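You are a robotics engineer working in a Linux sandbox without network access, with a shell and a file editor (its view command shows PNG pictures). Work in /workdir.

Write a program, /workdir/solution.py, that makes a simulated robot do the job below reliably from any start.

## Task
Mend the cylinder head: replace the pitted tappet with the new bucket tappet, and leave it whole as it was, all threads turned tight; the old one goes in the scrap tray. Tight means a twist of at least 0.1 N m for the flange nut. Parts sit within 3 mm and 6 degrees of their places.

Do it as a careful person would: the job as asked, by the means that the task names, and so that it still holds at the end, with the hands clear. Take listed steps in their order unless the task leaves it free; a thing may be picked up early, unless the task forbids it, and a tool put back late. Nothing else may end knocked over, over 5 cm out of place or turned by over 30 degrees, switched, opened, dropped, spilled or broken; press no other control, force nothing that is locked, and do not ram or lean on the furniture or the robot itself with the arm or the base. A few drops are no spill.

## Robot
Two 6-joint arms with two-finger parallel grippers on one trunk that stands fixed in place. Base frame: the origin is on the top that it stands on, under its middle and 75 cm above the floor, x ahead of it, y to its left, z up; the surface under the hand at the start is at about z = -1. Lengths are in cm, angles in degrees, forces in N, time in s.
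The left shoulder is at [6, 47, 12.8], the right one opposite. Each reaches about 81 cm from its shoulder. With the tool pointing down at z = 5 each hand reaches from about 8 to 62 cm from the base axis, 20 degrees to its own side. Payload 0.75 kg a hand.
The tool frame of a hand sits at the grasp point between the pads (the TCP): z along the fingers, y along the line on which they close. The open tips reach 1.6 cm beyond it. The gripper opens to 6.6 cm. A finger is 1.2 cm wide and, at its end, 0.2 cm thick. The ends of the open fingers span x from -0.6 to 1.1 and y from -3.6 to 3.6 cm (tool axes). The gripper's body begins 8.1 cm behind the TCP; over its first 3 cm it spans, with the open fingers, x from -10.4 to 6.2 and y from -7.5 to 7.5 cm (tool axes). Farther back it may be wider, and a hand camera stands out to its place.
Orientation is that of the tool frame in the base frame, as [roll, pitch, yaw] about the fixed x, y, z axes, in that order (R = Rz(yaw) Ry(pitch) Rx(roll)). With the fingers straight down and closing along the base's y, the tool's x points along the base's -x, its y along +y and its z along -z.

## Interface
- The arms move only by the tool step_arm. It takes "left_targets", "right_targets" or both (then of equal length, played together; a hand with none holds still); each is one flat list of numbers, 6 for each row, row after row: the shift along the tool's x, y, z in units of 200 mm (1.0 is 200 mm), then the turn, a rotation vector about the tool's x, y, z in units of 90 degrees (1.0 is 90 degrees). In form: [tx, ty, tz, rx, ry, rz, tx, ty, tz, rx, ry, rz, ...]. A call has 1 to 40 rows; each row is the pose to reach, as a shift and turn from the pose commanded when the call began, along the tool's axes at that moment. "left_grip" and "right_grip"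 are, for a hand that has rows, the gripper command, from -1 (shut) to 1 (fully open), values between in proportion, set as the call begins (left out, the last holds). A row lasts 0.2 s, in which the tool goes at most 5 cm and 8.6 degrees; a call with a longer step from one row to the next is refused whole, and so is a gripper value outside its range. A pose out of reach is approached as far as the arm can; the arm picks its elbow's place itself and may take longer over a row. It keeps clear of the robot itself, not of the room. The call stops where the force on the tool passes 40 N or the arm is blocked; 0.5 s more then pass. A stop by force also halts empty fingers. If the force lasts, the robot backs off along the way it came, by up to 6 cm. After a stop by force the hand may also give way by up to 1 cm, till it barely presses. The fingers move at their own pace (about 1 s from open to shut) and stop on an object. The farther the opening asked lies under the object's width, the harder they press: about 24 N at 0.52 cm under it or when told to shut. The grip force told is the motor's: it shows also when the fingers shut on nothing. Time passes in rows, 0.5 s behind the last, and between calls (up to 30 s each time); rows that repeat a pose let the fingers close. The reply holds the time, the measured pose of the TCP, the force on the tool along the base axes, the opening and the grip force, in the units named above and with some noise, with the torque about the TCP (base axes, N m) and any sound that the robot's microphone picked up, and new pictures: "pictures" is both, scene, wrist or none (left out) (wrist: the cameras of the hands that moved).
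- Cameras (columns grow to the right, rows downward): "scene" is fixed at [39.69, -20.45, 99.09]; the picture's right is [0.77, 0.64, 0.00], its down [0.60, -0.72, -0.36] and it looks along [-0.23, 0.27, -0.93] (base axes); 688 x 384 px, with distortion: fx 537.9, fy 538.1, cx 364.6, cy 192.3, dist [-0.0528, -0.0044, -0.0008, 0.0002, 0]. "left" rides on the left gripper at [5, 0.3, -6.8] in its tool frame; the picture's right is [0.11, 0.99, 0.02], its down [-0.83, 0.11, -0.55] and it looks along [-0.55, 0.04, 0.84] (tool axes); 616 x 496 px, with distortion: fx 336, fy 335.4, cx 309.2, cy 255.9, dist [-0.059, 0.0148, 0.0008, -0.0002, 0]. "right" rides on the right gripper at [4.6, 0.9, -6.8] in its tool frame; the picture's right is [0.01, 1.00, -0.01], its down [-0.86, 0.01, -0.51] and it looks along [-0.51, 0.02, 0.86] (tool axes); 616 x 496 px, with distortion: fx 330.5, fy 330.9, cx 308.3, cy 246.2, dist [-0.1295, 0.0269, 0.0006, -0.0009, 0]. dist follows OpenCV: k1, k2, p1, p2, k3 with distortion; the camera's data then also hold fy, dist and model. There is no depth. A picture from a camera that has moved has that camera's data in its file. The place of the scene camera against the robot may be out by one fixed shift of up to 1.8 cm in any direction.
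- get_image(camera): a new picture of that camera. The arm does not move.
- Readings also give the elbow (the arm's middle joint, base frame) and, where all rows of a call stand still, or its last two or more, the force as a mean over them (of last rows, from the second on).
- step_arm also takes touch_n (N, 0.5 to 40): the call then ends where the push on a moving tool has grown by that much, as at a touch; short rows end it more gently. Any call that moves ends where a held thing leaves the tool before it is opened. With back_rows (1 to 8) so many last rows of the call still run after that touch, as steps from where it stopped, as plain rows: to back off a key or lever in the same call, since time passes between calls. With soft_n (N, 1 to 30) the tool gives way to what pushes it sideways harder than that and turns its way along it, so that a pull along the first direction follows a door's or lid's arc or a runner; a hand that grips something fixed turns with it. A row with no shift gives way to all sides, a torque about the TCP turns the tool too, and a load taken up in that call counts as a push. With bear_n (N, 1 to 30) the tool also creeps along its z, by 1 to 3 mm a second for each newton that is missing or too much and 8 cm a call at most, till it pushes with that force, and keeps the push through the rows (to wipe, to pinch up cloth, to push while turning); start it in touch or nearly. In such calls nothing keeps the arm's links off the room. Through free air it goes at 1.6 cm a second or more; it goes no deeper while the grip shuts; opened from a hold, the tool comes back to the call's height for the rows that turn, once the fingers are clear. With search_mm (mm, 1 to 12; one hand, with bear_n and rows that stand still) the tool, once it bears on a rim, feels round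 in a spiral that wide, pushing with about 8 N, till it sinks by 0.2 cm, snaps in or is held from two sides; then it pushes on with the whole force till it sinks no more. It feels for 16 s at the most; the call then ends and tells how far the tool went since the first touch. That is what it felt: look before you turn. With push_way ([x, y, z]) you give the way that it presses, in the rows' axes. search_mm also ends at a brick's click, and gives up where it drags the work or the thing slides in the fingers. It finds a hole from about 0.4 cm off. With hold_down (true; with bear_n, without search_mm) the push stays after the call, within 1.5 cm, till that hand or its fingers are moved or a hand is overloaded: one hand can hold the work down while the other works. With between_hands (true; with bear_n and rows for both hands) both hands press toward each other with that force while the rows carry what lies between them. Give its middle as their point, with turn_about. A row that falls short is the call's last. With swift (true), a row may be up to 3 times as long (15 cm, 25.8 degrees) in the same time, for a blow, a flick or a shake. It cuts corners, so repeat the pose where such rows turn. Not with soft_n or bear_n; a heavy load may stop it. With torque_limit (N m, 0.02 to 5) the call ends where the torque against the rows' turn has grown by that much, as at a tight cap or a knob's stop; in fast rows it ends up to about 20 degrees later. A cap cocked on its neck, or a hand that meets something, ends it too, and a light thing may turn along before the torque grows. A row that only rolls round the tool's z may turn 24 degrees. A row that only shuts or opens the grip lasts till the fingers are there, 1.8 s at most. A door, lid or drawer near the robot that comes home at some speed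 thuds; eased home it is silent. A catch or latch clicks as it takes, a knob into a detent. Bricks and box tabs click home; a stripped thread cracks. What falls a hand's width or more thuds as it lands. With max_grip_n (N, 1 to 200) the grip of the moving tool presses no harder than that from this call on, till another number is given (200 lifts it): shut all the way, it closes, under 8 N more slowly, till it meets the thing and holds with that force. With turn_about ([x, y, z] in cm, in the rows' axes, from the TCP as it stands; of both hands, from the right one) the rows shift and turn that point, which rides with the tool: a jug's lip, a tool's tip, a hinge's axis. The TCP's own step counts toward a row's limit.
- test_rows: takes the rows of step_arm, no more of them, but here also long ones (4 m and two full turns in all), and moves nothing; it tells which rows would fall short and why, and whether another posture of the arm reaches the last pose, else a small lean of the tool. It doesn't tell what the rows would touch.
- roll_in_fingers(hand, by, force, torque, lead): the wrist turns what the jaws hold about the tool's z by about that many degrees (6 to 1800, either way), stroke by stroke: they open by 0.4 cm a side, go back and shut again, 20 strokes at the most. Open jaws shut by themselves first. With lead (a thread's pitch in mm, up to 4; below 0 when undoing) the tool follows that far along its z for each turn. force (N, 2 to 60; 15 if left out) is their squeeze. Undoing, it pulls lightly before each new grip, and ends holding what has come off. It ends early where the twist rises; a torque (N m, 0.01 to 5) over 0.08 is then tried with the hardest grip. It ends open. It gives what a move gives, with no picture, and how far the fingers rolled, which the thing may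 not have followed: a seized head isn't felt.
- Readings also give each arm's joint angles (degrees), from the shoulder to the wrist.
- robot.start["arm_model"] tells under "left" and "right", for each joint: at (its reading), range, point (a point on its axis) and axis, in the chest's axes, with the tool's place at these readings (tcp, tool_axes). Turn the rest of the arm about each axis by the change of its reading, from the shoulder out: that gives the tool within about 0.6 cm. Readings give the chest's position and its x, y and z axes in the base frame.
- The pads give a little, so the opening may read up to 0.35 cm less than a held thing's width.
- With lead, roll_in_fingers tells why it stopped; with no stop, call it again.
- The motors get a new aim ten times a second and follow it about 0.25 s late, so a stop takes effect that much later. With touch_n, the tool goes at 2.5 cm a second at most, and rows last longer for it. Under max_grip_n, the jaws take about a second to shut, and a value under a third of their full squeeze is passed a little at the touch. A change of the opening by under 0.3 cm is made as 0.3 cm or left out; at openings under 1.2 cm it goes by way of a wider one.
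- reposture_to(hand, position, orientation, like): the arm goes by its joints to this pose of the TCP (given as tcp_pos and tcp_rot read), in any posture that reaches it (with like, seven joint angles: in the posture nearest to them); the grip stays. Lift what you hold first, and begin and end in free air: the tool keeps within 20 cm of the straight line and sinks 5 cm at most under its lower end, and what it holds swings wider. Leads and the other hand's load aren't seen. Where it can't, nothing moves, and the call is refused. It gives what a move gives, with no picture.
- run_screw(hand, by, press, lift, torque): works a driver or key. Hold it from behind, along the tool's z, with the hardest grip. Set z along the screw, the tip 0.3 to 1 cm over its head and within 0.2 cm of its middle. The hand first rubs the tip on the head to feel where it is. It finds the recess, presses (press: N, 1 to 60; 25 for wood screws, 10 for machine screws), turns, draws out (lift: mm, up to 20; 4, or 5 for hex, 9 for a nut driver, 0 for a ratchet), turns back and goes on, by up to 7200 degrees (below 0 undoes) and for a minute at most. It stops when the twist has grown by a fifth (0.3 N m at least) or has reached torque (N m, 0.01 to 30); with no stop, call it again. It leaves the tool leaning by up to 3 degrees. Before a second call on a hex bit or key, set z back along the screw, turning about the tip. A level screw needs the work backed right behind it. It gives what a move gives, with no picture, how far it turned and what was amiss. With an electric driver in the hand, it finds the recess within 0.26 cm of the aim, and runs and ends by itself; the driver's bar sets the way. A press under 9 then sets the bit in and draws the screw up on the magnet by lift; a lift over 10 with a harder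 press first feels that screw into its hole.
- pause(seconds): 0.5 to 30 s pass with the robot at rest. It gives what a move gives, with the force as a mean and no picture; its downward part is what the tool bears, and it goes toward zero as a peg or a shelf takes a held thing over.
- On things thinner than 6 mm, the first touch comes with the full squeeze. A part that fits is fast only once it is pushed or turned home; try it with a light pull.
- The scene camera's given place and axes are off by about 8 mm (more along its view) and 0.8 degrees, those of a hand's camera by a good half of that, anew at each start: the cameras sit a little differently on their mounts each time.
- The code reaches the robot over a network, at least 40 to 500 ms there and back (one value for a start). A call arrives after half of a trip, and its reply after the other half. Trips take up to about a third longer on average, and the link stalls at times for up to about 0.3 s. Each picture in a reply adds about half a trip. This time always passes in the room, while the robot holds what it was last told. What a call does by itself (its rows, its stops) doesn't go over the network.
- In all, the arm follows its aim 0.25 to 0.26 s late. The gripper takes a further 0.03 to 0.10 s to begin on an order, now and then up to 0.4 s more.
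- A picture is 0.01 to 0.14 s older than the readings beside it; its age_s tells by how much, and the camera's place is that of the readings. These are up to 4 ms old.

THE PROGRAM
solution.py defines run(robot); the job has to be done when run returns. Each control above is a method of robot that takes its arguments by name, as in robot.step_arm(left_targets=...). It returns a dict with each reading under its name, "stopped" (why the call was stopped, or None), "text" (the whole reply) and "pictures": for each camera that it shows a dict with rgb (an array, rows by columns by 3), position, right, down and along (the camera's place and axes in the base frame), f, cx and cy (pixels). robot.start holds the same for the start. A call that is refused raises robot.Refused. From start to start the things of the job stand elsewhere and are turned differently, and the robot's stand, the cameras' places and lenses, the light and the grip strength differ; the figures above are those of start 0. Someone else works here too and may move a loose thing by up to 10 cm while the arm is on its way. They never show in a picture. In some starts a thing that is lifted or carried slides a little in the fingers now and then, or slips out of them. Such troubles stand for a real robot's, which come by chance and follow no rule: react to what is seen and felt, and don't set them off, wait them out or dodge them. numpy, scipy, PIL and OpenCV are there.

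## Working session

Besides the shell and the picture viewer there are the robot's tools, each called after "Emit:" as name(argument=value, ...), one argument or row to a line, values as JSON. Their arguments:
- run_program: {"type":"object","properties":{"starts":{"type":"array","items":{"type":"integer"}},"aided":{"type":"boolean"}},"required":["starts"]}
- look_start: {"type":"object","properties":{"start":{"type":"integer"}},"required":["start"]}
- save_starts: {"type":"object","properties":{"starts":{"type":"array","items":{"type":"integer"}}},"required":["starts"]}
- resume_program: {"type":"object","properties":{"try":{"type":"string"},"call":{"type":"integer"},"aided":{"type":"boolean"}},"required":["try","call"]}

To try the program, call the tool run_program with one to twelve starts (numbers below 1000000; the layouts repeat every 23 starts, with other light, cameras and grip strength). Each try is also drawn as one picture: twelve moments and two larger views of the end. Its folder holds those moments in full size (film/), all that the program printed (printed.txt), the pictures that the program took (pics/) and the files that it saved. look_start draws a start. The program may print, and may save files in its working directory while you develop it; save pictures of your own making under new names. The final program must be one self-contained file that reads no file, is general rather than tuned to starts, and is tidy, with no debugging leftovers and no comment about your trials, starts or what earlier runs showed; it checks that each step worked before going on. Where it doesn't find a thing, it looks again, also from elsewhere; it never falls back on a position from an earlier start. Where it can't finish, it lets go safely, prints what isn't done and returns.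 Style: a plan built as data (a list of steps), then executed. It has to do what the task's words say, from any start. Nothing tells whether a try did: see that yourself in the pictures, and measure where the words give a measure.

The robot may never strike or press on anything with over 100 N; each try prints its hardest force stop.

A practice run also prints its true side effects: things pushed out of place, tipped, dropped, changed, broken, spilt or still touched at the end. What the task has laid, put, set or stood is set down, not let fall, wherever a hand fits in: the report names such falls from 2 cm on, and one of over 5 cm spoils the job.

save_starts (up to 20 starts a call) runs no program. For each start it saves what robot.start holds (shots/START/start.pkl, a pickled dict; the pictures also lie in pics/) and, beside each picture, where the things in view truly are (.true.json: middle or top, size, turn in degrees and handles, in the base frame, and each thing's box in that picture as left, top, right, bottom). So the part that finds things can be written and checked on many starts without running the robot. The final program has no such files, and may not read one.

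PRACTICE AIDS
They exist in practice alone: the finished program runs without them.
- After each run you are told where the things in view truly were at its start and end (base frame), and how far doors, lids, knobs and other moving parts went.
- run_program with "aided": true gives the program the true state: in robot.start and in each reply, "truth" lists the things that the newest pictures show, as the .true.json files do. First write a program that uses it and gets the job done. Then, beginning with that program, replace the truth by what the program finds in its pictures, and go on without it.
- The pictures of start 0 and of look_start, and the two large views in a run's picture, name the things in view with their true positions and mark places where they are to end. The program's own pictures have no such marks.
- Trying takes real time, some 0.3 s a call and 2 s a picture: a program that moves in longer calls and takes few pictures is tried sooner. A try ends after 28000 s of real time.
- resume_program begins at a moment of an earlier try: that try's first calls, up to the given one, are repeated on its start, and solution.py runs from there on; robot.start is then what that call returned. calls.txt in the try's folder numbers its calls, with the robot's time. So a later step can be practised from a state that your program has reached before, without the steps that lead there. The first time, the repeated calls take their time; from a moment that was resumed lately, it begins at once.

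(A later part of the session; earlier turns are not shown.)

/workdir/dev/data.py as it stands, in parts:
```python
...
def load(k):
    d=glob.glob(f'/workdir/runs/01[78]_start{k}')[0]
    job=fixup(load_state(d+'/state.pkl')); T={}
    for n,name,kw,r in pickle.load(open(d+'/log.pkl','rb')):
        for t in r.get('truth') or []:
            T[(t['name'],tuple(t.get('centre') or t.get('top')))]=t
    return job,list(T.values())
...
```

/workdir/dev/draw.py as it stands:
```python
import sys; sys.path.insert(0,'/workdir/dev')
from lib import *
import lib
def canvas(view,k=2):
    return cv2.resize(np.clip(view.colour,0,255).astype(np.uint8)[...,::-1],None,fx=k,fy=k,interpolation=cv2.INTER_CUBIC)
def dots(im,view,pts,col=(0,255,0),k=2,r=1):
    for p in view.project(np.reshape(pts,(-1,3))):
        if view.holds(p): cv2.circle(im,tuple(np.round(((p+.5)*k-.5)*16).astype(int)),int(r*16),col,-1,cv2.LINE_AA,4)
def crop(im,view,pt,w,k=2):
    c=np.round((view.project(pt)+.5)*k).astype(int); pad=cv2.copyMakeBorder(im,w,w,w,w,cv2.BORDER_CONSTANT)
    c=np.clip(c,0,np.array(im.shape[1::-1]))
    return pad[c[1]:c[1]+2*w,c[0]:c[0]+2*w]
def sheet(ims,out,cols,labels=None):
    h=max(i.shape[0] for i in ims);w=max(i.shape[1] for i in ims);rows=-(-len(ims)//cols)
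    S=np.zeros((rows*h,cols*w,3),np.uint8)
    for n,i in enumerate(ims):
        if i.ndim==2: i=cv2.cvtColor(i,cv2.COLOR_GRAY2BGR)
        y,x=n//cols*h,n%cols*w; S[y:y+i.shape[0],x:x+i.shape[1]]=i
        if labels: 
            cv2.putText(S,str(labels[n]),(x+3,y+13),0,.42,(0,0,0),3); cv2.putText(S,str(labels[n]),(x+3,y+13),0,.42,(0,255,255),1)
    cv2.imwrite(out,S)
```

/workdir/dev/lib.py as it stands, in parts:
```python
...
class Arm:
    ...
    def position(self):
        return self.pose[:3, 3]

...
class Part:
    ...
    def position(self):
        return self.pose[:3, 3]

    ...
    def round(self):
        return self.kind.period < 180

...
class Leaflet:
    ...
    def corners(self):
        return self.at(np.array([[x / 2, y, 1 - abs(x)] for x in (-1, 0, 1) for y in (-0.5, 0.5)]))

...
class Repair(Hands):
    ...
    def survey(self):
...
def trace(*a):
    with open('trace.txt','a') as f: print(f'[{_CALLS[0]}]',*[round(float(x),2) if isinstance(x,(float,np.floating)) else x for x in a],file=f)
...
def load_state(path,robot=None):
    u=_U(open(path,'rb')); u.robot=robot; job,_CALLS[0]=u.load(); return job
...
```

View /workdir/view/b.png

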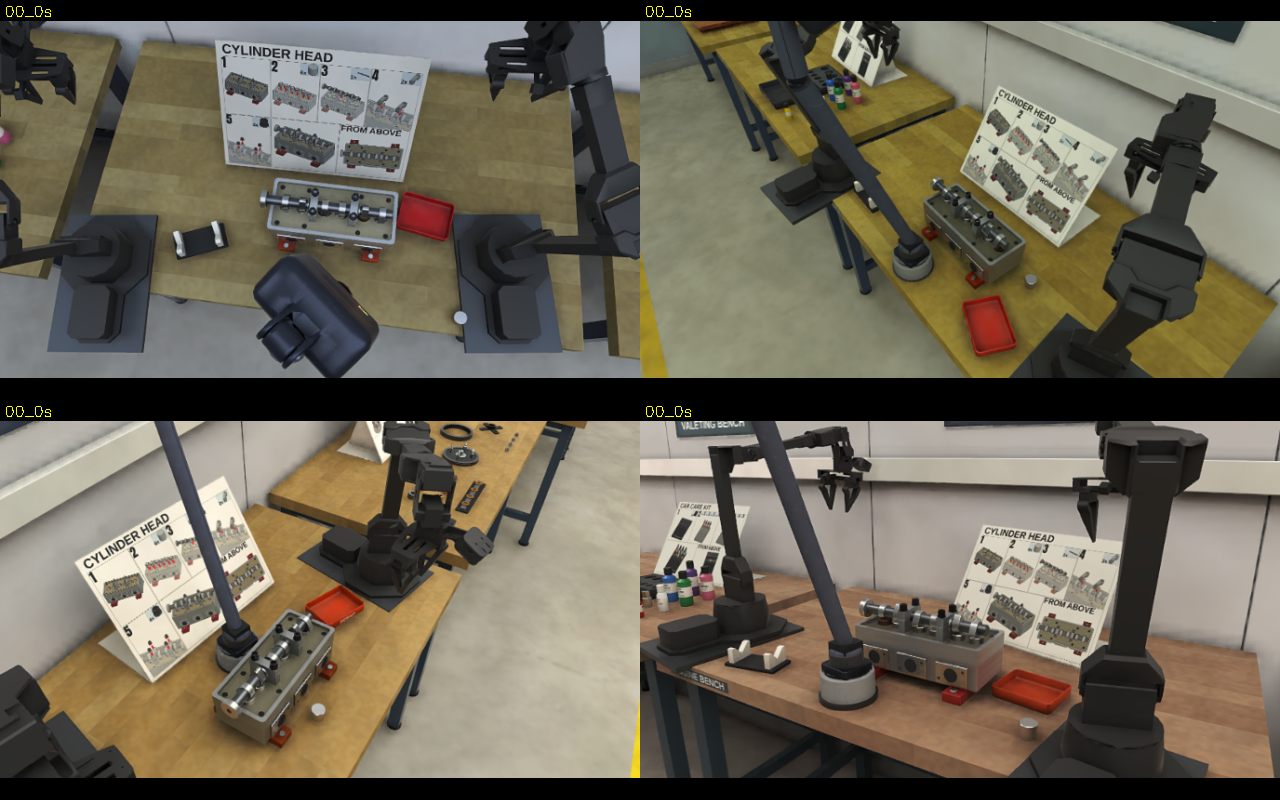

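```bash
cd /workdir/dev; cat > wall.py <<'E'
from data import *
for d in sorted(glob.glob('/workdir/runs/03[79]_start*'),key=lambda s:int(s.split('start')[1])%23):
    job=load_state(d+'/survey.pkl'); b=job.bench; h=job.head; ax=h.axes[:,1]
    y=(b.cells[b.bare]-h.position)@ax
    print(d.split('/')[-1],int(d.split('start')[1])%23,'head x %.0f yaw %.0f'%(h.position[0],h.yaw),'bare',np.percentile(y,[0,1,99,99.8,100]).round(1),'leaflet',((b.leaflet.corners()-h.position)@ax).max().round(1))
E
python3 wall.py; cd ..; python3 - <<'E'
import pickle,glob,numpy as np,re
R=[]
for d in glob.glob('/workdir/runs/03[479]_start*'):
    L={n:r for n,_,kw,r in pickle.load(open(d+'/log.pkl','rb'))}; K={n:kw for n,_,kw,r in pickle.load(open(d+'/log.pkl','rb'))}
    for l in open(d+'/trace.txt'):
        if ' press ' in l:
            n=int(l[1:l.index(']')]); s='left' if 'left_targets' in K[n] else 'right'; r=L[n]; p=np.array(r[s+'_tcp_pos'])
            R.append((np.hypot(p[0]-6,p[1]-(47 if s=='left' else -47)),p[2]<6,r[s+'_contact_force'][2],bool(r['stopped'])))
R=np.array(R)
for low in(1,0):
  for a in range(14,58,5):
    q=R[(R[:,1]==low)&(R[:,0]>=a)&(R[:,0]<a+5)]
    if len(q): print(low,a,len(q),np.percentile(q[:,2],[10,50,90,100]).round(),int(q[:,3].sum()))
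E
```

```text
037_start115 0 head x 13 yaw 92 bare [-22.7 -22.1  39.5  42.4  43.5] leaflet 44.3
037_start93 1 head x 15 yaw -97 bare [-22.5 -21.6  46.3  47.4  47.7] leaflet 38.0
039_start116 1 head x 15 yaw -96 bare [-22.4 -21.4  46.2  47.2  47.6] leaflet 38.6
039_start117 2 head x 17 yaw -83 bare [-22.3 -21.2  46.   46.9  47.1] leaflet 45.3
037_start95 3 head x 14 yaw -98 bare [-22.5 -21.5  46.1  47.   47.4] leaflet 34.3
039_start118 3 head x 14 yaw -98 bare [-22.5 -21.6  45.9  46.9  47.2] leaflet 35.0
037_start96 4 head x 18 yaw -86 bare [-22.4 -21.5  46.   46.9  47.2] leaflet 41.3
037_start97 5 head x 15 yaw -87 bare [-22.4 -21.4  46.6  47.1  47.5] leaflet 36.7
037_start100 8 head x 16 yaw 86 bare [-22.7 -22.1  44.3  46.7  47.4] leaflet 45.2
037_start102 10 head x 15 yaw -86 bare [-22.5 -21.3  46.5  47.3  47.7] leaflet 42.7
039_start126 11 head x 15 yaw 86 bare [-22.1 -21.7  45.6  47.3  48. ] leaflet 47.0
039_start128 13 head x 14 yaw 104 bare [-22.5 -21.9  36.   38.5  39.9] leaflet 43.7
037_start83 14 head x 14 yaw -90 bare [-22.2 -22.2  46.8  46.8  46.8] leaflet 30.9
037_start106 14 head x 14 yaw -90 bare [-22.3 -22.   46.7  47.1  47.2] leaflet 30.6
039_start129 14 head x 14 yaw -90 bare [-22.2 -22.1  46.8  47.   47. ] leaflet 29.7
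037_start107 15 head x 17 yaw 86 bare [-22.7 -22.1  41.5  44.8  46.8] leaflet 46.4
039_start130 15 head x 17 yaw 86 bare [-22.5 -22.   40.7  43.   43.6] leaflet 46.0
039_start131 16 head x 17 yaw -92 bare [-22.5 -21.6  46.   46.8  47. ] leaflet 33.8
037_start85 16 head x 17 yaw -93 bare [-22.5 -21.5  46.1  46.9  47.2] leaflet 33.8
039_start132 17 head x 13 yaw 86 bare [-22.6 -22.2  42.3  45.2  45.8] leaflet 45.7
039_start133 18 head x 15 yaw 88 bare [-22.5 -21.9  41.2  43.3  43.8] leaflet 45.7
039_start134 19 head x 17 yaw -81 bare [-22.4 -21.4  45.9  46.8  47. ] leaflet 43.0
039_start135 20 head x 16 yaw -82 bare [-22.7 -21.6  46.6  47.5  47.8] leaflet 46.6
037_start114 22 head x 13 yaw -97 bare [-22.4 -21.4  46.4  47.3  47.7] leaflet 38.7
1 14 2 [26. 28. 29. 30.] 0
1 19 87 [15. 23. 30. 36.] 2
1 24 74 [16. 21. 26. 30.] 0
1 29 68 [13. 18. 21. 27.] 0
1 34 34 [ 9. 15. 20. 25.] 0
1 39 18 [ 9. 13. 19. 20.] 0
1 44 3 [12. 16. 20. 21.] 0
1 49 1 [7. 7. 7. 7.] 0
0 29 12 [ 6. 11. 22. 23.] 0
0 34 146 [ 5.  9. 19. 23.] 1
0 39 134 [ 2.  7. 16. 23.] 0
0 44 244 [ 3.  7. 14. 19.] 0
0 49 17 [ 4.  9. 17. 20.] 0
0 54 2 [ 5. 10. 16. 17.] 0
```

```bash
cd /workdir; ls src dev | head -120; wc -l src/*.py
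```

```text
dev:
__pycache__
ba0.py
bore.py
build.sh
by.py
cal0.py
cal1.py
cham.py
cham2.py
cham3.py
core.py
data.py
diff.py
draw.py
drops.py
e1.py
ed.py
empty.py
ends.py
exp1.py
exp10.py
exp11.py
exp12.py
exp13.py
exp14.py
exp15.py
exp16.py
exp17.py
exp2.py
exp3.py
exp4.py
exp5.py
exp6.py
exp7.py
exp8.py
exp9.py
face.py
feet.py
fh.py
fh2.py
final.py
final_out.py
firm.py
geo0.py
harness.py
he2.py
he3.py
holdeval.py
holdset.py
kin0.py
kin1.py
kin2.py
kin3.py
kin4.py
lf.py
lf2.py
lf3.py
lf4.py
lf5.py
lf6.py
lf7.py
lib.py
lifts.py
lifts2.py
lodg.py
maps.py
mont.py
multi.py
occ.py
pics.sh
raw.sh
seatset.py
shaft.py
show.py
slides.py
sp.py
sum.sh
survey.py
t1.py
t10.py
t11.py
t12.py
t13.py
t2.py
t3.py
t4.py
t5.py
t6.py
t7.py
t8.py
t9.py
tops.py
tr.sh
turns.py
unused.py
verd.py
views.pkl
vis.py
wall.py

src:
10_geometry.py
20_view.py
30_arm.py
40_head.py
45_shapes.py
50_bench.py
60_job.py
70_hands.py
80_steps.py
   162 src/10_geometry.py
   127 src/20_view.py
   261 src/30_arm.py
   137 src/40_head.py
   317 src/45_shapes.py
   251 src/50_bench.py
   210 src/60_job.py
   472 src/70_hands.py
   418 src/80_steps.py
  2355 total
```

```bash
cd /workdir; cat src/50_bench.py; grep -n "def set_down" -A60 src/70_hands.py
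```

```text
# ---------------------------------------------------------------------------------------------------- the bench

TRAY = np.array([6.1, 4.8, 2.4])
TRAY_FLOOR = 0.4
# The head's fixed features as upright blocks: middle, half length, half width, rounding, top.
HEAD_BLOCKS = np.array([(0, 0, 13.9, 6.05, 0.5, 0)]
                       + [(x, y, 1.65, 1.4, 0, 2 - DECK_HEIGHT) for x in (-9.75, 9.75) for y in (-7.35, 7.35)]
                       + [(0, y, 13.5, 0, 0.4, RIM[2]) for y in (-5.65, 5.65)]
                       + [(x, 0, 0, 5.65, 0.4, RIM[2]) for x in (-13.47, 13.47)]
                       + [(x, 0, 0.82, 2.96, 0, 2.68) for x in BEARINGS]
                       + [(x, y, 0, 0, 0.4, STUD_TOP) for x in BEARINGS for y in (-STUD_SPAN, STUD_SPAN)])
# The robot's own camera mast: its foot as such a block, and its pole as two ends and a radius.
MAST_FOOT, MAST = np.array([0, 0, 0, 0, 5.7, 8.5]), ([0, 0, 10], [-17, 0, 55], 3.3)


def tint(colour):
    """Hue and saturation as the angle and size of a complex number."""
    return colour @ np.exp(2j * np.pi * np.arange(3) / 3).astype(np.complex64) / (colour.max(axis=-1) + 10)


def hand_points(opening):
    """Points on a hand, in tool axes."""
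    points = []
    for back in (0, 0.8, 1.6, 2.6, 3.6, 4.8, 6, 7.5, 9):
        across = np.linspace(-0.15 - 0.35 * min(back, 5.5), 0.85 + 0.2 * min(back, 5.5), 3)
        outward = opening / 2 + np.linspace(0, 0.17 + 0.45 * back, 3)
        points.append(grid(across, np.r_[outward, -outward], [TIP - back]))
    points.append(grid([-3.5, 0, 3.5], np.linspace(-7.5, 7.5, 7), [-8.1, -11]))
    points.append(grid([-10.4, -8, -5.5], [-2.6, 0, 2.6], [-8.1, -11.5, -15]))
    points.append(grid([4, 6.2], [-1.5, 0.3, 2.1], [-6.2, -9]))
    points += [4 * circle(8) - back * UP for back in (15, 20)]
    return np.vstack([part.reshape(-1, 3) for part in points])


class Leaflet:
    """The folded leaflet that stands on the bench like a tent, its printed side toward its own x."""
    DEPTH, WIDTH, HEIGHT = 19.2, 42.0, 26.5
    SLOPE = unit(np.array([HEIGHT, 0, DEPTH / 2]))

    def __init__(self, position, yaw, size):
        self.position, self.yaw, self.size = position, yaw, size
        self.normal = turn("z", yaw) @ self.SLOPE

    def at(self, points):
        """Points that are given as parts of its depth, its width and its height."""
        return self.position + self.size * (points * [self.DEPTH, self.WIDTH, self.HEIGHT]) @ turn("z", self.yaw).T

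    def page(self, count):
        """Points that are spread evenly over its printed side."""
        across, up = (grid(np.arange(count), np.arange(count)).reshape(-1, 2).T + 0.5) / count
        return self.at(np.c_[(1 - up) / 2, across - 0.5, up])

    def corners(self):
        return self.at(np.array([[x / 2, y, 1 - abs(x)] for x in (-1, 0, 1) for y in (-0.5, 0.5)]))

    def distance(self, points):
        x, y, z = np.moveaxis((points - self.at(UP)) @ turn("z", self.yaw), -1, 0)
        beside = np.abs(y) - self.size * self.WIDTH / 2
        return np.max([np.abs(x) * self.SLOPE[0] + z * self.SLOPE[2], beside, z], axis=0)


class Bench:
    """A map of the bench in cells of 1 cm: where it is bare, and how tall things elsewhere can be at the most."""

    def __init__(self, head, views):
        self.head = head
        self.cells = grid(np.arange(-30, 67), np.arange(-75, 76), [head.bench])[:, :, 0]
        self.tallest, self.votes = np.full(self.cells.shape[:2], 28.0), np.zeros(self.cells.shape[:2])
        self.balance, self.wood = {}, {}
        for arm in {view.arm for view in views}:
            self.learn_colours(arm, [view for view in views if view.arm is arm])
        for view in views:
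            self.vote(view)
        for view in views:
            self.carve(view)
        cores = ndimage.binary_erosion(self.votes < 0, np.ones((5, 5)))
        self.occupied = ndimage.binary_dilation(cores, np.ones((3, 3)))
        self.tray, self.leaflet = self.find_tray(views), self.find_leaflet(views)

    def shown(self, points, view):
        return view.shows(view.project(points)) & ~self.head.hides(points, view.pose[:3, 3])

    def learn_colours(self, arm, views):
        """A camera's white balance from the head's grey rim, and the commonest clear colour around the head."""
        def colours(points):
            return np.vstack([view.sample(view.project(points[self.shown(points, view)]), view.colour)
                              for view in views])

        rim = colours(self.head.at(grid(np.arange(-12, 12.1, 0.5), [-5.65, 5.65], [RIM[2]]).reshape(-1, 3))) + 1
        rim = rim[rim.max(axis=1) <= max(245, np.percentile(rim.max(axis=1), 25))]
        self.balance[arm] = np.median(rim.mean(axis=1, keepdims=True) / rim, axis=0)
        around = grid(np.arange(-26, 26.1, 0.5), np.arange(-18, 18.1, 0.5), [-DECK_HEIGHT]).reshape(-1, 3)
        tints = tint(colours(self.head.at(around)) * self.balance[arm])
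        tints = tints[(np.abs(tints) > 0.15) & (np.angle(tints) > 0.15)]
        tints = tints[::len(tints) // 1500 + 1]
        near = np.abs(tints[:, None] - tints) < 0.07
        self.wood[arm] = tints[near[near.sum(axis=1).argmax()]].mean()

    def tints(self, view):
        return tint(cv2.GaussianBlur(view.colour, (0, 0), 1.0) * self.balance[view.arm])

    def bare_pixels(self, view):
        ratio = self.tints(view) / self.wood[view.arm]
        glare = view.colour.max(axis=2) > 245
        return ((np.angle(ratio) > -0.22) & (np.angle(ratio) < 0.25 + 0.3 * glare) & (np.abs(ratio) > 0.62)
                & (np.abs(ratio) < 1.45) & (view.grey > 30)).astype(np.uint8)

    def red_pixels(self, view):
        tints, wood = self.tints(view), self.wood[view.arm]
        return ((tints.real > 0.45) & (np.abs(tints - 0.68) < 0.8 * np.abs(tints - wood))).astype(np.uint8)

    def deck_pixels(self, view):
        """The pixels that show the bare deck or its holes."""
        pixels = grid(*map(np.arange, view.grey.shape))[..., ::-1]
        points = view.on_level(pixels, self.head.position[2])
        inside, tints = self.head.covers(points, -0.8), self.tints(view)
        plain = inside & (np.abs(self.head.local(points)[..., 1]) > 3) & (view.covered == 0)
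        if not plain.any():
            return plain
        usual = np.median(tints.real[plain]) + 1j * np.median(tints.imag[plain])
        holes = np.min([norm(points - hole, axis=-1) for hole in self.head.at(HOLES)], axis=0) < HOLE_RADIUS
        return inside & (holes | (np.abs(tints - usual) < 0.09) & (view.grey > 0.55 * np.median(view.grey[plain])))

    def print_pixels(self, view):
        """1 where a view shows print on paper, -1 where it shows bare bench and a little under 0 where it is plain."""
        bare = cv2.morphologyEx(self.bare_pixels(view), cv2.MORPH_OPEN, np.ones((15, 15)))
        paper = cv2.morphologyEx(view.grey, cv2.MORPH_CLOSE, np.ones((9, 9)))
        lines = (view.grey < 0.85 * paper) & (paper > np.median(view.grey[view.covered == 0]))
        density = cv2.dilate(cv2.blur(lines.astype(np.float32), (41, 41)), np.ones((41, 41)))
        return np.where(bare, -1, np.minimum(20 * density - 0.3, 1))

    def vote(self, view):
        steep = self.shown(self.cells, view) * np.maximum(0, unit(view.pose[:3, 3] - self.cells)[..., 2] - 0.4) ** 3
        self.votes += steep * (2.0 * view.sample(view.project(self.cells), self.bare_pixels(view)) - 1)

    @property
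    def bare(self):
        patches = ndimage.label(ndimage.binary_opening(np.pad(self.votes[1:-1, 1:-1] > 0, 1), np.ones((3, 3))))[0]
        return (np.bincount(patches.ravel())[patches] > 250) & (patches > 0)

    def carve(self, view):
        """Every ray that ends on bare bench has passed through free air."""
        bare, eye = cv2.erode(self.bare_pixels(view), np.ones((5, 5))), view.pose[:3, 3]
        for height in np.arange(0, eye[2] - self.head.bench - 2, 1.5):
            ends = eye + (self.cells + height * UP - eye) / (1 - height / (eye[2] - self.head.bench))
            free = self.shown(ends, view) & (view.sample(view.project(ends), bare) > 0)
            free &= self.read(self.bare, ends) > 0
            self.tallest[free] = np.minimum(self.tallest[free], height)

    def revise(self, view):
        """Strike off the cells on which a new view shows something."""
        steep = self.shown(self.cells, view) & (unit(view.pose[:3, 3] - self.cells)[..., 2] > 0.7)
        taken = steep & (view.sample(view.project(self.cells), self.bare_pixels(view)) == 0)
        self.votes[ndimage.binary_opening(taken, np.ones((2, 2)))] = -1

    def read(self, field, points):
        index = np.moveaxis((points - self.cells[0, 0])[..., :2], -1, 0)
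        return ndimage.map_coordinates(field.astype(float), index, order=1, mode="nearest")

    def room(self, points):
        """How far points are from anything but bare bench, and from the bench's edge or something large."""
        bare = self.bare
        large = ndimage.binary_opening(~bare & ~self.head.covers(self.cells, 3), np.ones((11, 11)))
        return [self.read(ndimage.distance_transform_edt(free), points) for free in (bare, ~large)]

    def openness(self, points):
        """The share of bare bench around points."""
        return self.read(ndimage.uniform_filter(self.bare.astype(float), 11), points)

    def in_tray(self, points, radius):
        return self.tray is not None and norm((points - self.tray)[..., :2], axis=-1) < radius

    def floor(self, points):
        """The points of the deck, the tray or the bench that lie under points."""
        level = np.where(self.head.covers(points), self.head.position[2],
                         self.head.bench + TRAY_FLOOR * self.in_tray(points, 5.5))
        return points * FLAT + level[..., None] * UP

    def promise(self, part, spots, view):
        """How much each spot looks as if it bore something as large as a part, with bare ground around it."""
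        def share(radius):
            pixels = view.project(spots[:, None] + radius * circle(12) + part.height / 2 * UP)
            shown = view.shows(pixels)
            return (view.sample(pixels, ground) * shown).sum(axis=1) / np.maximum(shown.sum(axis=1), 6)

        ground = self.bare_pixels(view) | self.red_pixels(view) | self.deck_pixels(view)
        free = self.shown(spots + part.height * UP, view) & (self.distance(spots + 0.6 * UP) > 0.3)
        free &= (self.read(self.occupied, spots) < 0.5) | self.in_tray(spots, 7) | self.head.covers(spots)
        return free * share(0.9 + 1.1 * sum(part.kind.block[1:3])) * (1 - 0.6 * share(0.45))

    def doubt(self, points):
        """How deep points lie in space that no camera has seen to be free, apart from around the head and the mast."""
        known = self.head.covers(self.cells, 4) | (norm(self.cells[..., :2] - [-2, 0], axis=-1) < 10)
        tallest = np.where(known, np.minimum(self.tallest, 3), ndimage.median_filter(self.tallest, 3))
        height = self.read(tallest, points)
        return np.maximum(0, height - np.maximum(points[..., 2] - self.head.bench, 0))

    def distance(self, points):
        """How far points are from the head, the mast, the bench and a margin round the leaflet."""
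        local = self.head.local(points)
        head = [self.head.size * block_distance(local, block) for block in HEAD_BLOCKS]
        mast = [block_distance(points, MAST_FOOT), rod_distance(points, *MAST)]
        return np.min([*head, *mast, points[..., 2] - self.head.bench + 0.6, self.leaflet_gap(points) - 1.2], axis=0)

    def leaflet_gap(self, points):
        return self.leaflet.distance(points) if self.leaflet else np.full(points.shape[:-1], np.inf)

    def find_leaflet(self, views):
        """The leaflet whose page, as it appears in the views, takes in the most print and the least else, or None."""
        def best(spots, yaws, sizes, count):
            fits = []
            for yaw, size in product(yaws, sizes):
                model = Leaflet(-self.cells[0, 0], yaw, size)
                toward_head = (self.head.position - spots) * FLAT
                facing = spots[toward_head @ model.normal > np.maximum(14, norm(toward_head, axis=1) / 2)]
                if len(facing):
                    index = (facing[:, None] + model.page(count)) / [1, 1, 2]
                    scores = ndimage.map_coordinates(flux @ model.normal, index.T, order=1).mean(axis=0) * size ** 2
                    fits.append((scores.max(), Leaflet(facing[scores.argmax()], yaw, size)))
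            return max(fits, key=lambda fit: fit[0])

        space = self.cells[:, :, None] + np.arange(0, 31, 2)[:, None] * UP
        flux = np.zeros(space.shape)
        for view in views:
            eye, pixels = view.pose[:3, 3], view.project(space)
            clear = view.shows(pixels) & ~self.head.hides(eye + 100 * unit(space - eye), eye)
            weight = 1000 / np.maximum(norm(eye - space, axis=-1), 12) ** 3
            flux += (clear * weight * view.sample(pixels, self.print_pixels(view)))[..., None] * (eye - space)
        rough = best(self.cells[::3, ::3].reshape(-1, 3), range(0, 360, 8), [1], 8)[1]
        steps = np.arange(-5, 5.1, 0.5)
        score, leaflet = best(rough.position + grid(steps, steps, [0]).reshape(-1, 3), rough.yaw + np.arange(-8, 9),
                              np.arange(0.91, 1.11, 0.03), 20)
        trace("leaflet", score, leaflet.position, leaflet.yaw, leaflet.size)
        return leaflet if score > 0.12 else None

    def find_tray(self, views):
        """The middle of the red tray's floor, or None."""
        cells = grid(np.arange(-25, 55, 0.5), np.arange(-55, 55, 0.5), [self.head.bench])[:, :, 0]
        votes, seen = np.zeros(cells.shape[:2]), np.zeros(cells.shape[:2])
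        for view in views:
            levels = np.array([cells + TRAY_FLOOR * UP, cells + TRAY[2] * UP])
            shown = self.shown(levels, view).all(axis=0)
            votes += shown * (1.5 * view.sample(view.project(levels), self.red_pixels(view)).all(axis=0) - 0.5)
            seen += shown
        evidence = np.clip(2 * votes / np.maximum(seen, 1), -1, 1)
        offsets = grid(np.arange(-8, 8.1, 0.5), np.arange(-8, 8.1, 0.5), [0])[:, :, 0]
        boxes = [(np.abs(offsets @ turn("z", yaw)) <= TRAY).all(axis=-1) for yaw in range(0, 180, 10)]
        match = np.max([cv2.filter2D(evidence, -1, box / box.sum()) for box in boxes], axis=0)
        return cells[match > match.max() - 0.01].mean(axis=0) + TRAY_FLOOR * UP if match.max() > 0.3 else None


364:    def set_down(self, arm, pose):
365-        """Lower the held part until it stands, and let go; tells whether it is then seen there."""
366-        part = arm.load
367-        goal = pose @ inv(arm.in_hand)
368-        self.travel(arm, shifted(goal, UP))
369-        unloaded = arm.push
370-        for lower in np.arange(0, 1.3, 0.3):
371-            if self.press(arm, shifted(goal, -lower * UP)) > -0.22 or arm.push > max(unloaded, 5) + 8:
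372-                break
373-        part.state = LOST
374-        view = self.let_go(arm, part)
375-        if tilt_of(pose) > 8:
376-            return self.recognise(part, self.bench.floor(carry(part.pose, part.waist)))
377-        part.pose = frame(part.position, turn("z", yaw_of(part.pose)))
378-        return self.sight(view, part, 0.9)
379-
380-    def park(self, arm, taker):
381-        """Stand the held part on a free place, after a look that the place is still free."""
382-        part = arm.load
383-        for _ in range(5):
384-            pose, in_hand = self.free_place(arm, taker), arm.in_hand
385-            self.travel(arm, shifted(pose @ inv(in_hand), 6 * UP), look=True)
386-            self.check_hold(arm)
387-            self.bench.revise(self.look_past(arm))
388-            if self.room_for(part, pose[None])[0][0] > 0.5 and askew(in_hand, arm.in_hand) < 6:
389-                break
390-        if not self.set_down(arm, pose):
391-            raise Trouble(f"the {part.name} does not stand where it was put")
392-
393-    def set_right(self, part):
394-        """Bring a part that has fallen onto the bench and upright, by a quarter turn with each grip."""
395-        for _ in range(6):
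396-            arm = self.holder(part)
397-            if not (arm and fallen(down() @ arm.in_hand[:3, :3])
398-                    or part.state == LOOSE and (fallen(part.pose) or self.head.covers(part.position))):
399-                return
400-            arm = self.take_anyhow(part, self.nearest_arm(part.position))
401-            self.park(arm, arm)
402-        raise Trouble(f"the {part.name} does not come to stand upright")
403-
404-    def fitting_pose(self, arm):
405-        """The pose in which the held part is best put in its place, and its cost; a round part goes in at any turn."""
406-        part = arm.load
407-        turns = range(0, 360, 15) if part.round else [0]
408-        poses = np.array([part.home @ frame(axes=turn("z", angle)) for angle in turns])
409-        cost, index = self.cheapest(arm, poses @ inv(arm.in_hand), part.kind.opening)
410-        return poses[index], cost
411-
412-    def holds_well(self, arm):
413-        kind = arm.load.kind
414-        return (between(arm.in_hand[2, :3], -UP) < kind.lean + 9
415-                and abs(arm.in_hand[0, 3] - kind.aside) < 0.4 + kind.aside and self.fitting_pose(arm)[1] < 1.7)
416-
417-    def take_for_fitting(self, part, arms):
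418-        """Get a part into a hand as it must be held to go in its place, by way of a better place if need be."""
419-        taker, extras = self.nearest_arm(part.home[:3, 3]), {}
420-        if self.holder(part) in arms and self.holds_well(self.holder(part)):
421-            return self.holder(part)
422-        for arm in arms:
423-            holds, leans, costs = self.fitting_costs(arm, part)
424-            extras[arm] = np.array([costs[leans == lean].min() for lean in leans]) if part.round else costs
```

```bash
cd /workdir; cat src/60_job.py; cat dev/wall.py
```

```text
# ---------------------------------------------------------------------------------------------------- getting about

class Workplace:
    """What is known of the bench, and how the hands see it and get about over it."""

    def __init__(self, robot):
        self.arms = [Arm(robot, "right"), Arm(robot, "left")]
        self.head = self.bench = self.calibration = self.busy = None
        self.views, self.parts, self.stops, self.reserved = [], {}, [], []

    @staticmethod
    def home(arm):
        return frame([24, 36 * arm.sign, 28], down())

    def start_afresh(self):
        """Forget where hands were stopped and grips missed; what was in the way may be gone by now."""
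        self.stops.clear()
        for part in self.parts.values():
            part.misses.clear()

    def nearest_arm(self, point):
        return min(self.arms, key=lambda arm: norm(arm.base - point))

    def look(self, arm):
        """The hand's present view, with the arm's pose corrected by the holes that it shows."""
        if arm.view is None:
            arm.stay(look=True)
        view, arm.fix = arm.view, np.eye(4)
        view.head = self.head
        arm.place_view(view)
        seen, pixels = match_holes(view, self.head, 0.8) if self.head.covers(arm.position, 2) else ([], [])
        if len(seen):
            holes, tool = self.head.at(HOLES[seen]), view.tool
            change = adjust(lambda v: (view.project(holes, tool @ nudge(v) @ arm.eye) - pixels).ravel() / 0.25,
                            [0.08] * 3 + [0.12] * 3, rounds=2)
            arm.fix = tool @ nudge(change) @ inv(tool)
            arm.place_view(view, arm.fix)
            trace("  look", arm.side, seen, change)
        trace_view(view)
        return view

    def look_past(self, arm):
        """The hand's present view without what it holds."""
        view = self.look(arm)
        if arm.load:
            view.cover(carry(view.tool @ arm.in_hand, arm.load.shape.points))
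            view.covered = cv2.dilate(view.covered, np.ones((15, 15)))
        return view

    def glance(self, arm, pose):
        arm.move(pose, look=True)
        self.views.append(arm.view)
        return arm.view

    def find_head(self, arm):
        spots = (17, 5, 0), (15, 0, 0), (12, 4, 0), (22, 8, 20), (14, 12, -20), (25, 2, 0), (17, 6, 50), (17, 6, -50)
        for (height, lean), (x, y, yaw) in product(((26, 12), (29, 0)), spots):
            self.glance(arm, frame([x, y * arm.sign, height], down(yaw * arm.sign, lean)))
            head = spot_head([view for view in self.views if view.arm is arm], DECK_HEIGHT - 0.5)
            if head:
                return head
        raise Trouble("the cylinder head was not found")

    def calibrate(self, arm):
        """Look over an arm's side of the bench, then at the head from all sides."""
        for x, y, yaw, lean in ((28, 40, 0, 5), (24, 27, 0, 22), (14, 25, 0, 22), (4, 25, 0, 22), (8, 21, -140, 0),
                                (16, 18, 0, 12)):
            self.glance(arm, frame([x, y * arm.sign, 29], down(yaw * arm.sign, lean)))
        rough = self.find_head(arm)
        self.calibration = self.calibration or Calibration(rough)
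        self.calibration.sightings.append((arm.view, *match_holes(arm.view, rough, 2.0)))
        self.calibration.add_arm(arm, [view for view in self.views if view.arm is arm])
        self.head = self.calibration.solve()
        for along, across, height, yaw in ((4, 3, 12, 0), (3, 0, 14, 80), (3, 1, 13, 35), (0, 1, 13, -35),
                                           (1, 0, 14, -80), (9, 2, 11, 0)):
            spot = self.head.position + [across, along * arm.sign, height]
            reach = (spot - arm.base) * FLAT
            view = self.glance(arm, frame(spot - unit(reach) * max(0, norm(reach) - 50), down(yaw * arm.sign)))
            self.calibration.sightings.append((view, *match_holes(view, self.head, 1.6)))
            self.head = self.calibration.solve()
        arm.move(frame(arm.position + 4 * UP, down()))
        arm.move(self.home(arm))
        for view in self.views:
            view.arm.place_view(view)

    def clearance(self, points, spare=None):
        """How far points are from the fixed things and from the parts that rest somewhere."""
        return np.min([self.bench.distance(points)] + [part.distance(points) for part in self.parts.values()
                                                       if part is not spare and part.state not in (HELD, LOST)], axis=0)

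    def risks(self, arm, poses, opening, margin=0.0, spare=None):
        """For each pose, the risk from known things (1 at a touch or a limit of the arm) and from unseen ones."""
        points = hand_points(opening)
        body = np.nonzero(points[:, 2] < -5)[0]
        wanted = margin + 0.15 + 0.08 * (TIP - points[:, 2])
        barred = sum(0.5 * (apart(poses, stop) < 8) for stop in self.stops)
        if arm.load and margin:
            load = carry(arm.in_hand, arm.load.shape.points[::len(arm.load.shape.points) // 60])
            points, wanted = np.r_[points, load], np.r_[wanted, margin * (0.65 + 0.14 * norm(load, axis=1))]
            over_leaflet = self.bench.leaflet_gap(np.minimum(carry_each(poses, load), [np.inf, np.inf, 16])) < 2
            barred = barred + 0.3 * over_leaflet.any(axis=1)
        points = carry_each(poses, points)
        gaps = [self.clearance(points, spare)]
        gaps += [rod_distance(points, other.base * FLAT, other.base, 7.5) for other in self.arms]
        gaps += [rod_distance(points, *carry(self.home(other), [[0, 0, -9], [0, 0, -20]]), 10)
                 for other in self.arms if other.side != arm.side]
        near = np.maximum(0, 1 - np.min(gaps, axis=0) / wanted).max(axis=1)
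        unseen = np.minimum(self.bench.doubt(points) / 4, 1)
        low = np.clip(np.minimum(3 * unseen, self.head.bench + 5.5 - points[..., 2]), 0, 1)[:, body].max(axis=1)
        return (arm.chain.strain(poses) + near ** 2 + barred,
                0.4 * unseen.mean(axis=1) + 0.12 * unseen.max(axis=1) + 0.9 * low)

    def costs(self, arm, poses, opening, margin=0.0, spare=None):
        """The risks of poses, with the strain of rising from them."""
        return sum(self.risks(arm, poses, opening, margin, spare)) + 0.4 * arm.chain.strain(frame(6 * UP) @ poses)

    def cheapest(self, arm, choices, opening, extra=0.0, margin=0.0, spare=None):
        """The least sum of a choice's cost and its extra, and which choice has it; a choice is a pose or several."""
        def summed(measure, chosen):
            return measure(chosen.reshape(-1, 4, 4)).reshape(len(chosen), -1).sum(axis=1)

        extra = np.broadcast_to(extra, len(choices))
        least = extra + summed(arm.chain.strain, choices)
        order, best = np.argsort(least), (np.inf, 0)
        for batch in np.array_split(order, len(order) // 100 + 1)[:25]:
            if least[batch[0]] >= best[0]:
                break
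            costs = extra[batch] + summed(lambda poses: self.costs(arm, poses, opening, margin, spare), choices[batch])
            best = min(best, (costs.min(), batch[costs.argmin()]))
        return best

    def route(self, arm, start, goal, opening):
        """The cost and the poses of the lowest clear way between two poses: up, round the shoulder, down."""
        if norm((goal - start)[:2, 3]) < 0.7 and askew(goal, start) < 6:
            return 0.0, straight(start, goal, 2.0)
        floor, best = min(start[2, 3], goal[2, 3]), (np.inf, [])
        for effort, rise, pull in sorted((0.006 * rise + 0.004 * pull, rise, pull)
                                         for rise in (0, 1.5, *range(3, 28, 2)) for pull in (0, 5, 10, 16)):
            if effort >= best[0]:
                break
            level = arm.arc(start, goal, floor + rise, pull)
            up, descent = straight(start, level[0], 2.0)[:-1], straight(level[-1], goal, 2.0)
            known, unseen = self.risks(arm, np.array(up + level + descent), opening, 1.6)
            cost = effort + known[len(up):-len(descent)].max() + 0.15 * unseen.sum()
            best = min(best, (cost, up + level[:1] + level + level[-1:] + descent), key=lambda way: way[0])
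        return best

    def way_to(self, arm, goal, opening):
        """The route to a pose and its cost; by way of the hand's home where that is clearly safer."""
        cost, way = self.route(arm, arm.pose, goal, opening)
        if cost > 0.5:
            first, out = self.route(arm, arm.pose, self.home(arm), opening)
            second, back = self.route(arm, self.home(arm), goal, opening)
            if first + second < cost - 0.1:
                return first + second, out + back
        return cost, way

    def easiest_goal(self, arm, choices, opening, extra):
        """Of a few cheap choices that lie well apart, the cheapest once the way to it is counted too."""
        best = np.inf, 0
        for _ in range(6):
            cost, index = self.cheapest(arm, choices, opening, extra)
            if cost + 0.25 > best[0]:
                break
            best = min(best, (cost + self.way_to(arm, shifted(choices[index, 0], 6 * UP), opening)[0], index))
            extra = extra + 9 * (apart(choices[:, 0], choices[index, 0]) < 10)
        return best

    def travel(self, arm, goal, grip=None, look=False):
        """Bring a hand to a pose in free air, after the other hand has made way."""
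        if self.busy not in (None, arm):
            self.travel(self.busy, self.home(self.busy))
        self.busy = arm
        if not self.head.covers(goal[:3, 3], 2):
            arm.fix = np.eye(4)
        for _ in range(3):
            _, way = self.way_to(arm, goal, max(arm.opening, grip or 0))
            trace("  route", arm.side, goal[:3, 3], yaw_of(goal), "cost", _, "top", max(p[2, 3] for p in way), len(way)) if _ else None
            stopped = arm.follow(way, grip=grip, look=look)["stopped"]
            miss = goal[:3, 3] - arm.position
            if norm(miss) < 1.5:
                return
            trace("  SHORT", miss, stopped)
            if stopped or miss[2] < -1 and arm.push > 24:
                self.stops.append(arm.pose)
                arm.move(shifted(arm.pose, 2 * UP + unit((arm.base - arm.position) * FLAT)))
                if norm(miss[:2]) < 5:
                    break
        self.stops.append(goal)
        raise Trouble(f"the {arm.side} hand does not get where it should")

    def look_at(self, arm, point, distance, across=None):
        """A view of a point from that far, from above or slantwise along a level direction; None if out of reach."""
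        sight = arm.eye[:3, 3] + distance * arm.eye[:3, :3] @ unit(np.array([0, -0.48 if arm.load else -0.25, 1]))
        poses = np.array([frame(point - down(yaw, lean) @ sight, down(yaw, lean))
                          for yaw in range(0, 360, 20) for lean in (20, 10, 0, -12, -24)])
        eyes = (poses @ arm.eye)[:, :3, 3]
        rays = unit(eyes - point)
        roll = between(poses[:, :3, 1], arm.pose[:3, 1])
        extra = 0.3 * (1 - rays[:, 2]) + 2.0 * self.head.hides(point, eyes) + 0.0003 * roll
        if across is not None:
            screened = self.clearance(point + np.arange(1.5, 6, 0.5)[:, None, None] * rays).min(axis=0) < 0.3
            extra += np.abs(0.65 - np.abs(rays @ across)) + 0.6 * screened
        cost, index = self.cheapest(arm, poses, OPEN, extra, margin=1.0)
        if cost > 1.8 or self.way_to(arm, poses[index], OPEN)[0] > 1.0:
            return None
        self.travel(arm, poses[index], grip=None if arm.load else OPEN, look=True)
        return self.look_past(arm)


from data import *
for d in sorted(glob.glob('/workdir/runs/03[79]_start*'),key=lambda s:int(s.split('start')[1])%23):
    job=load_state(d+'/survey.pkl'); b=job.bench; h=job.head; ax=h.axes[:,1]
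    y=(b.cells[b.bare]-h.position)@ax
    print(d.split('/')[-1],int(d.split('start')[1])%23,'head x %.0f yaw %.0f'%(h.position[0],h.yaw),'bare',np.percentile(y,[0,1,99,99.8,100]).round(1),'leaflet',((b.leaflet.corners()-h.position)@ax).max().round(1))
```

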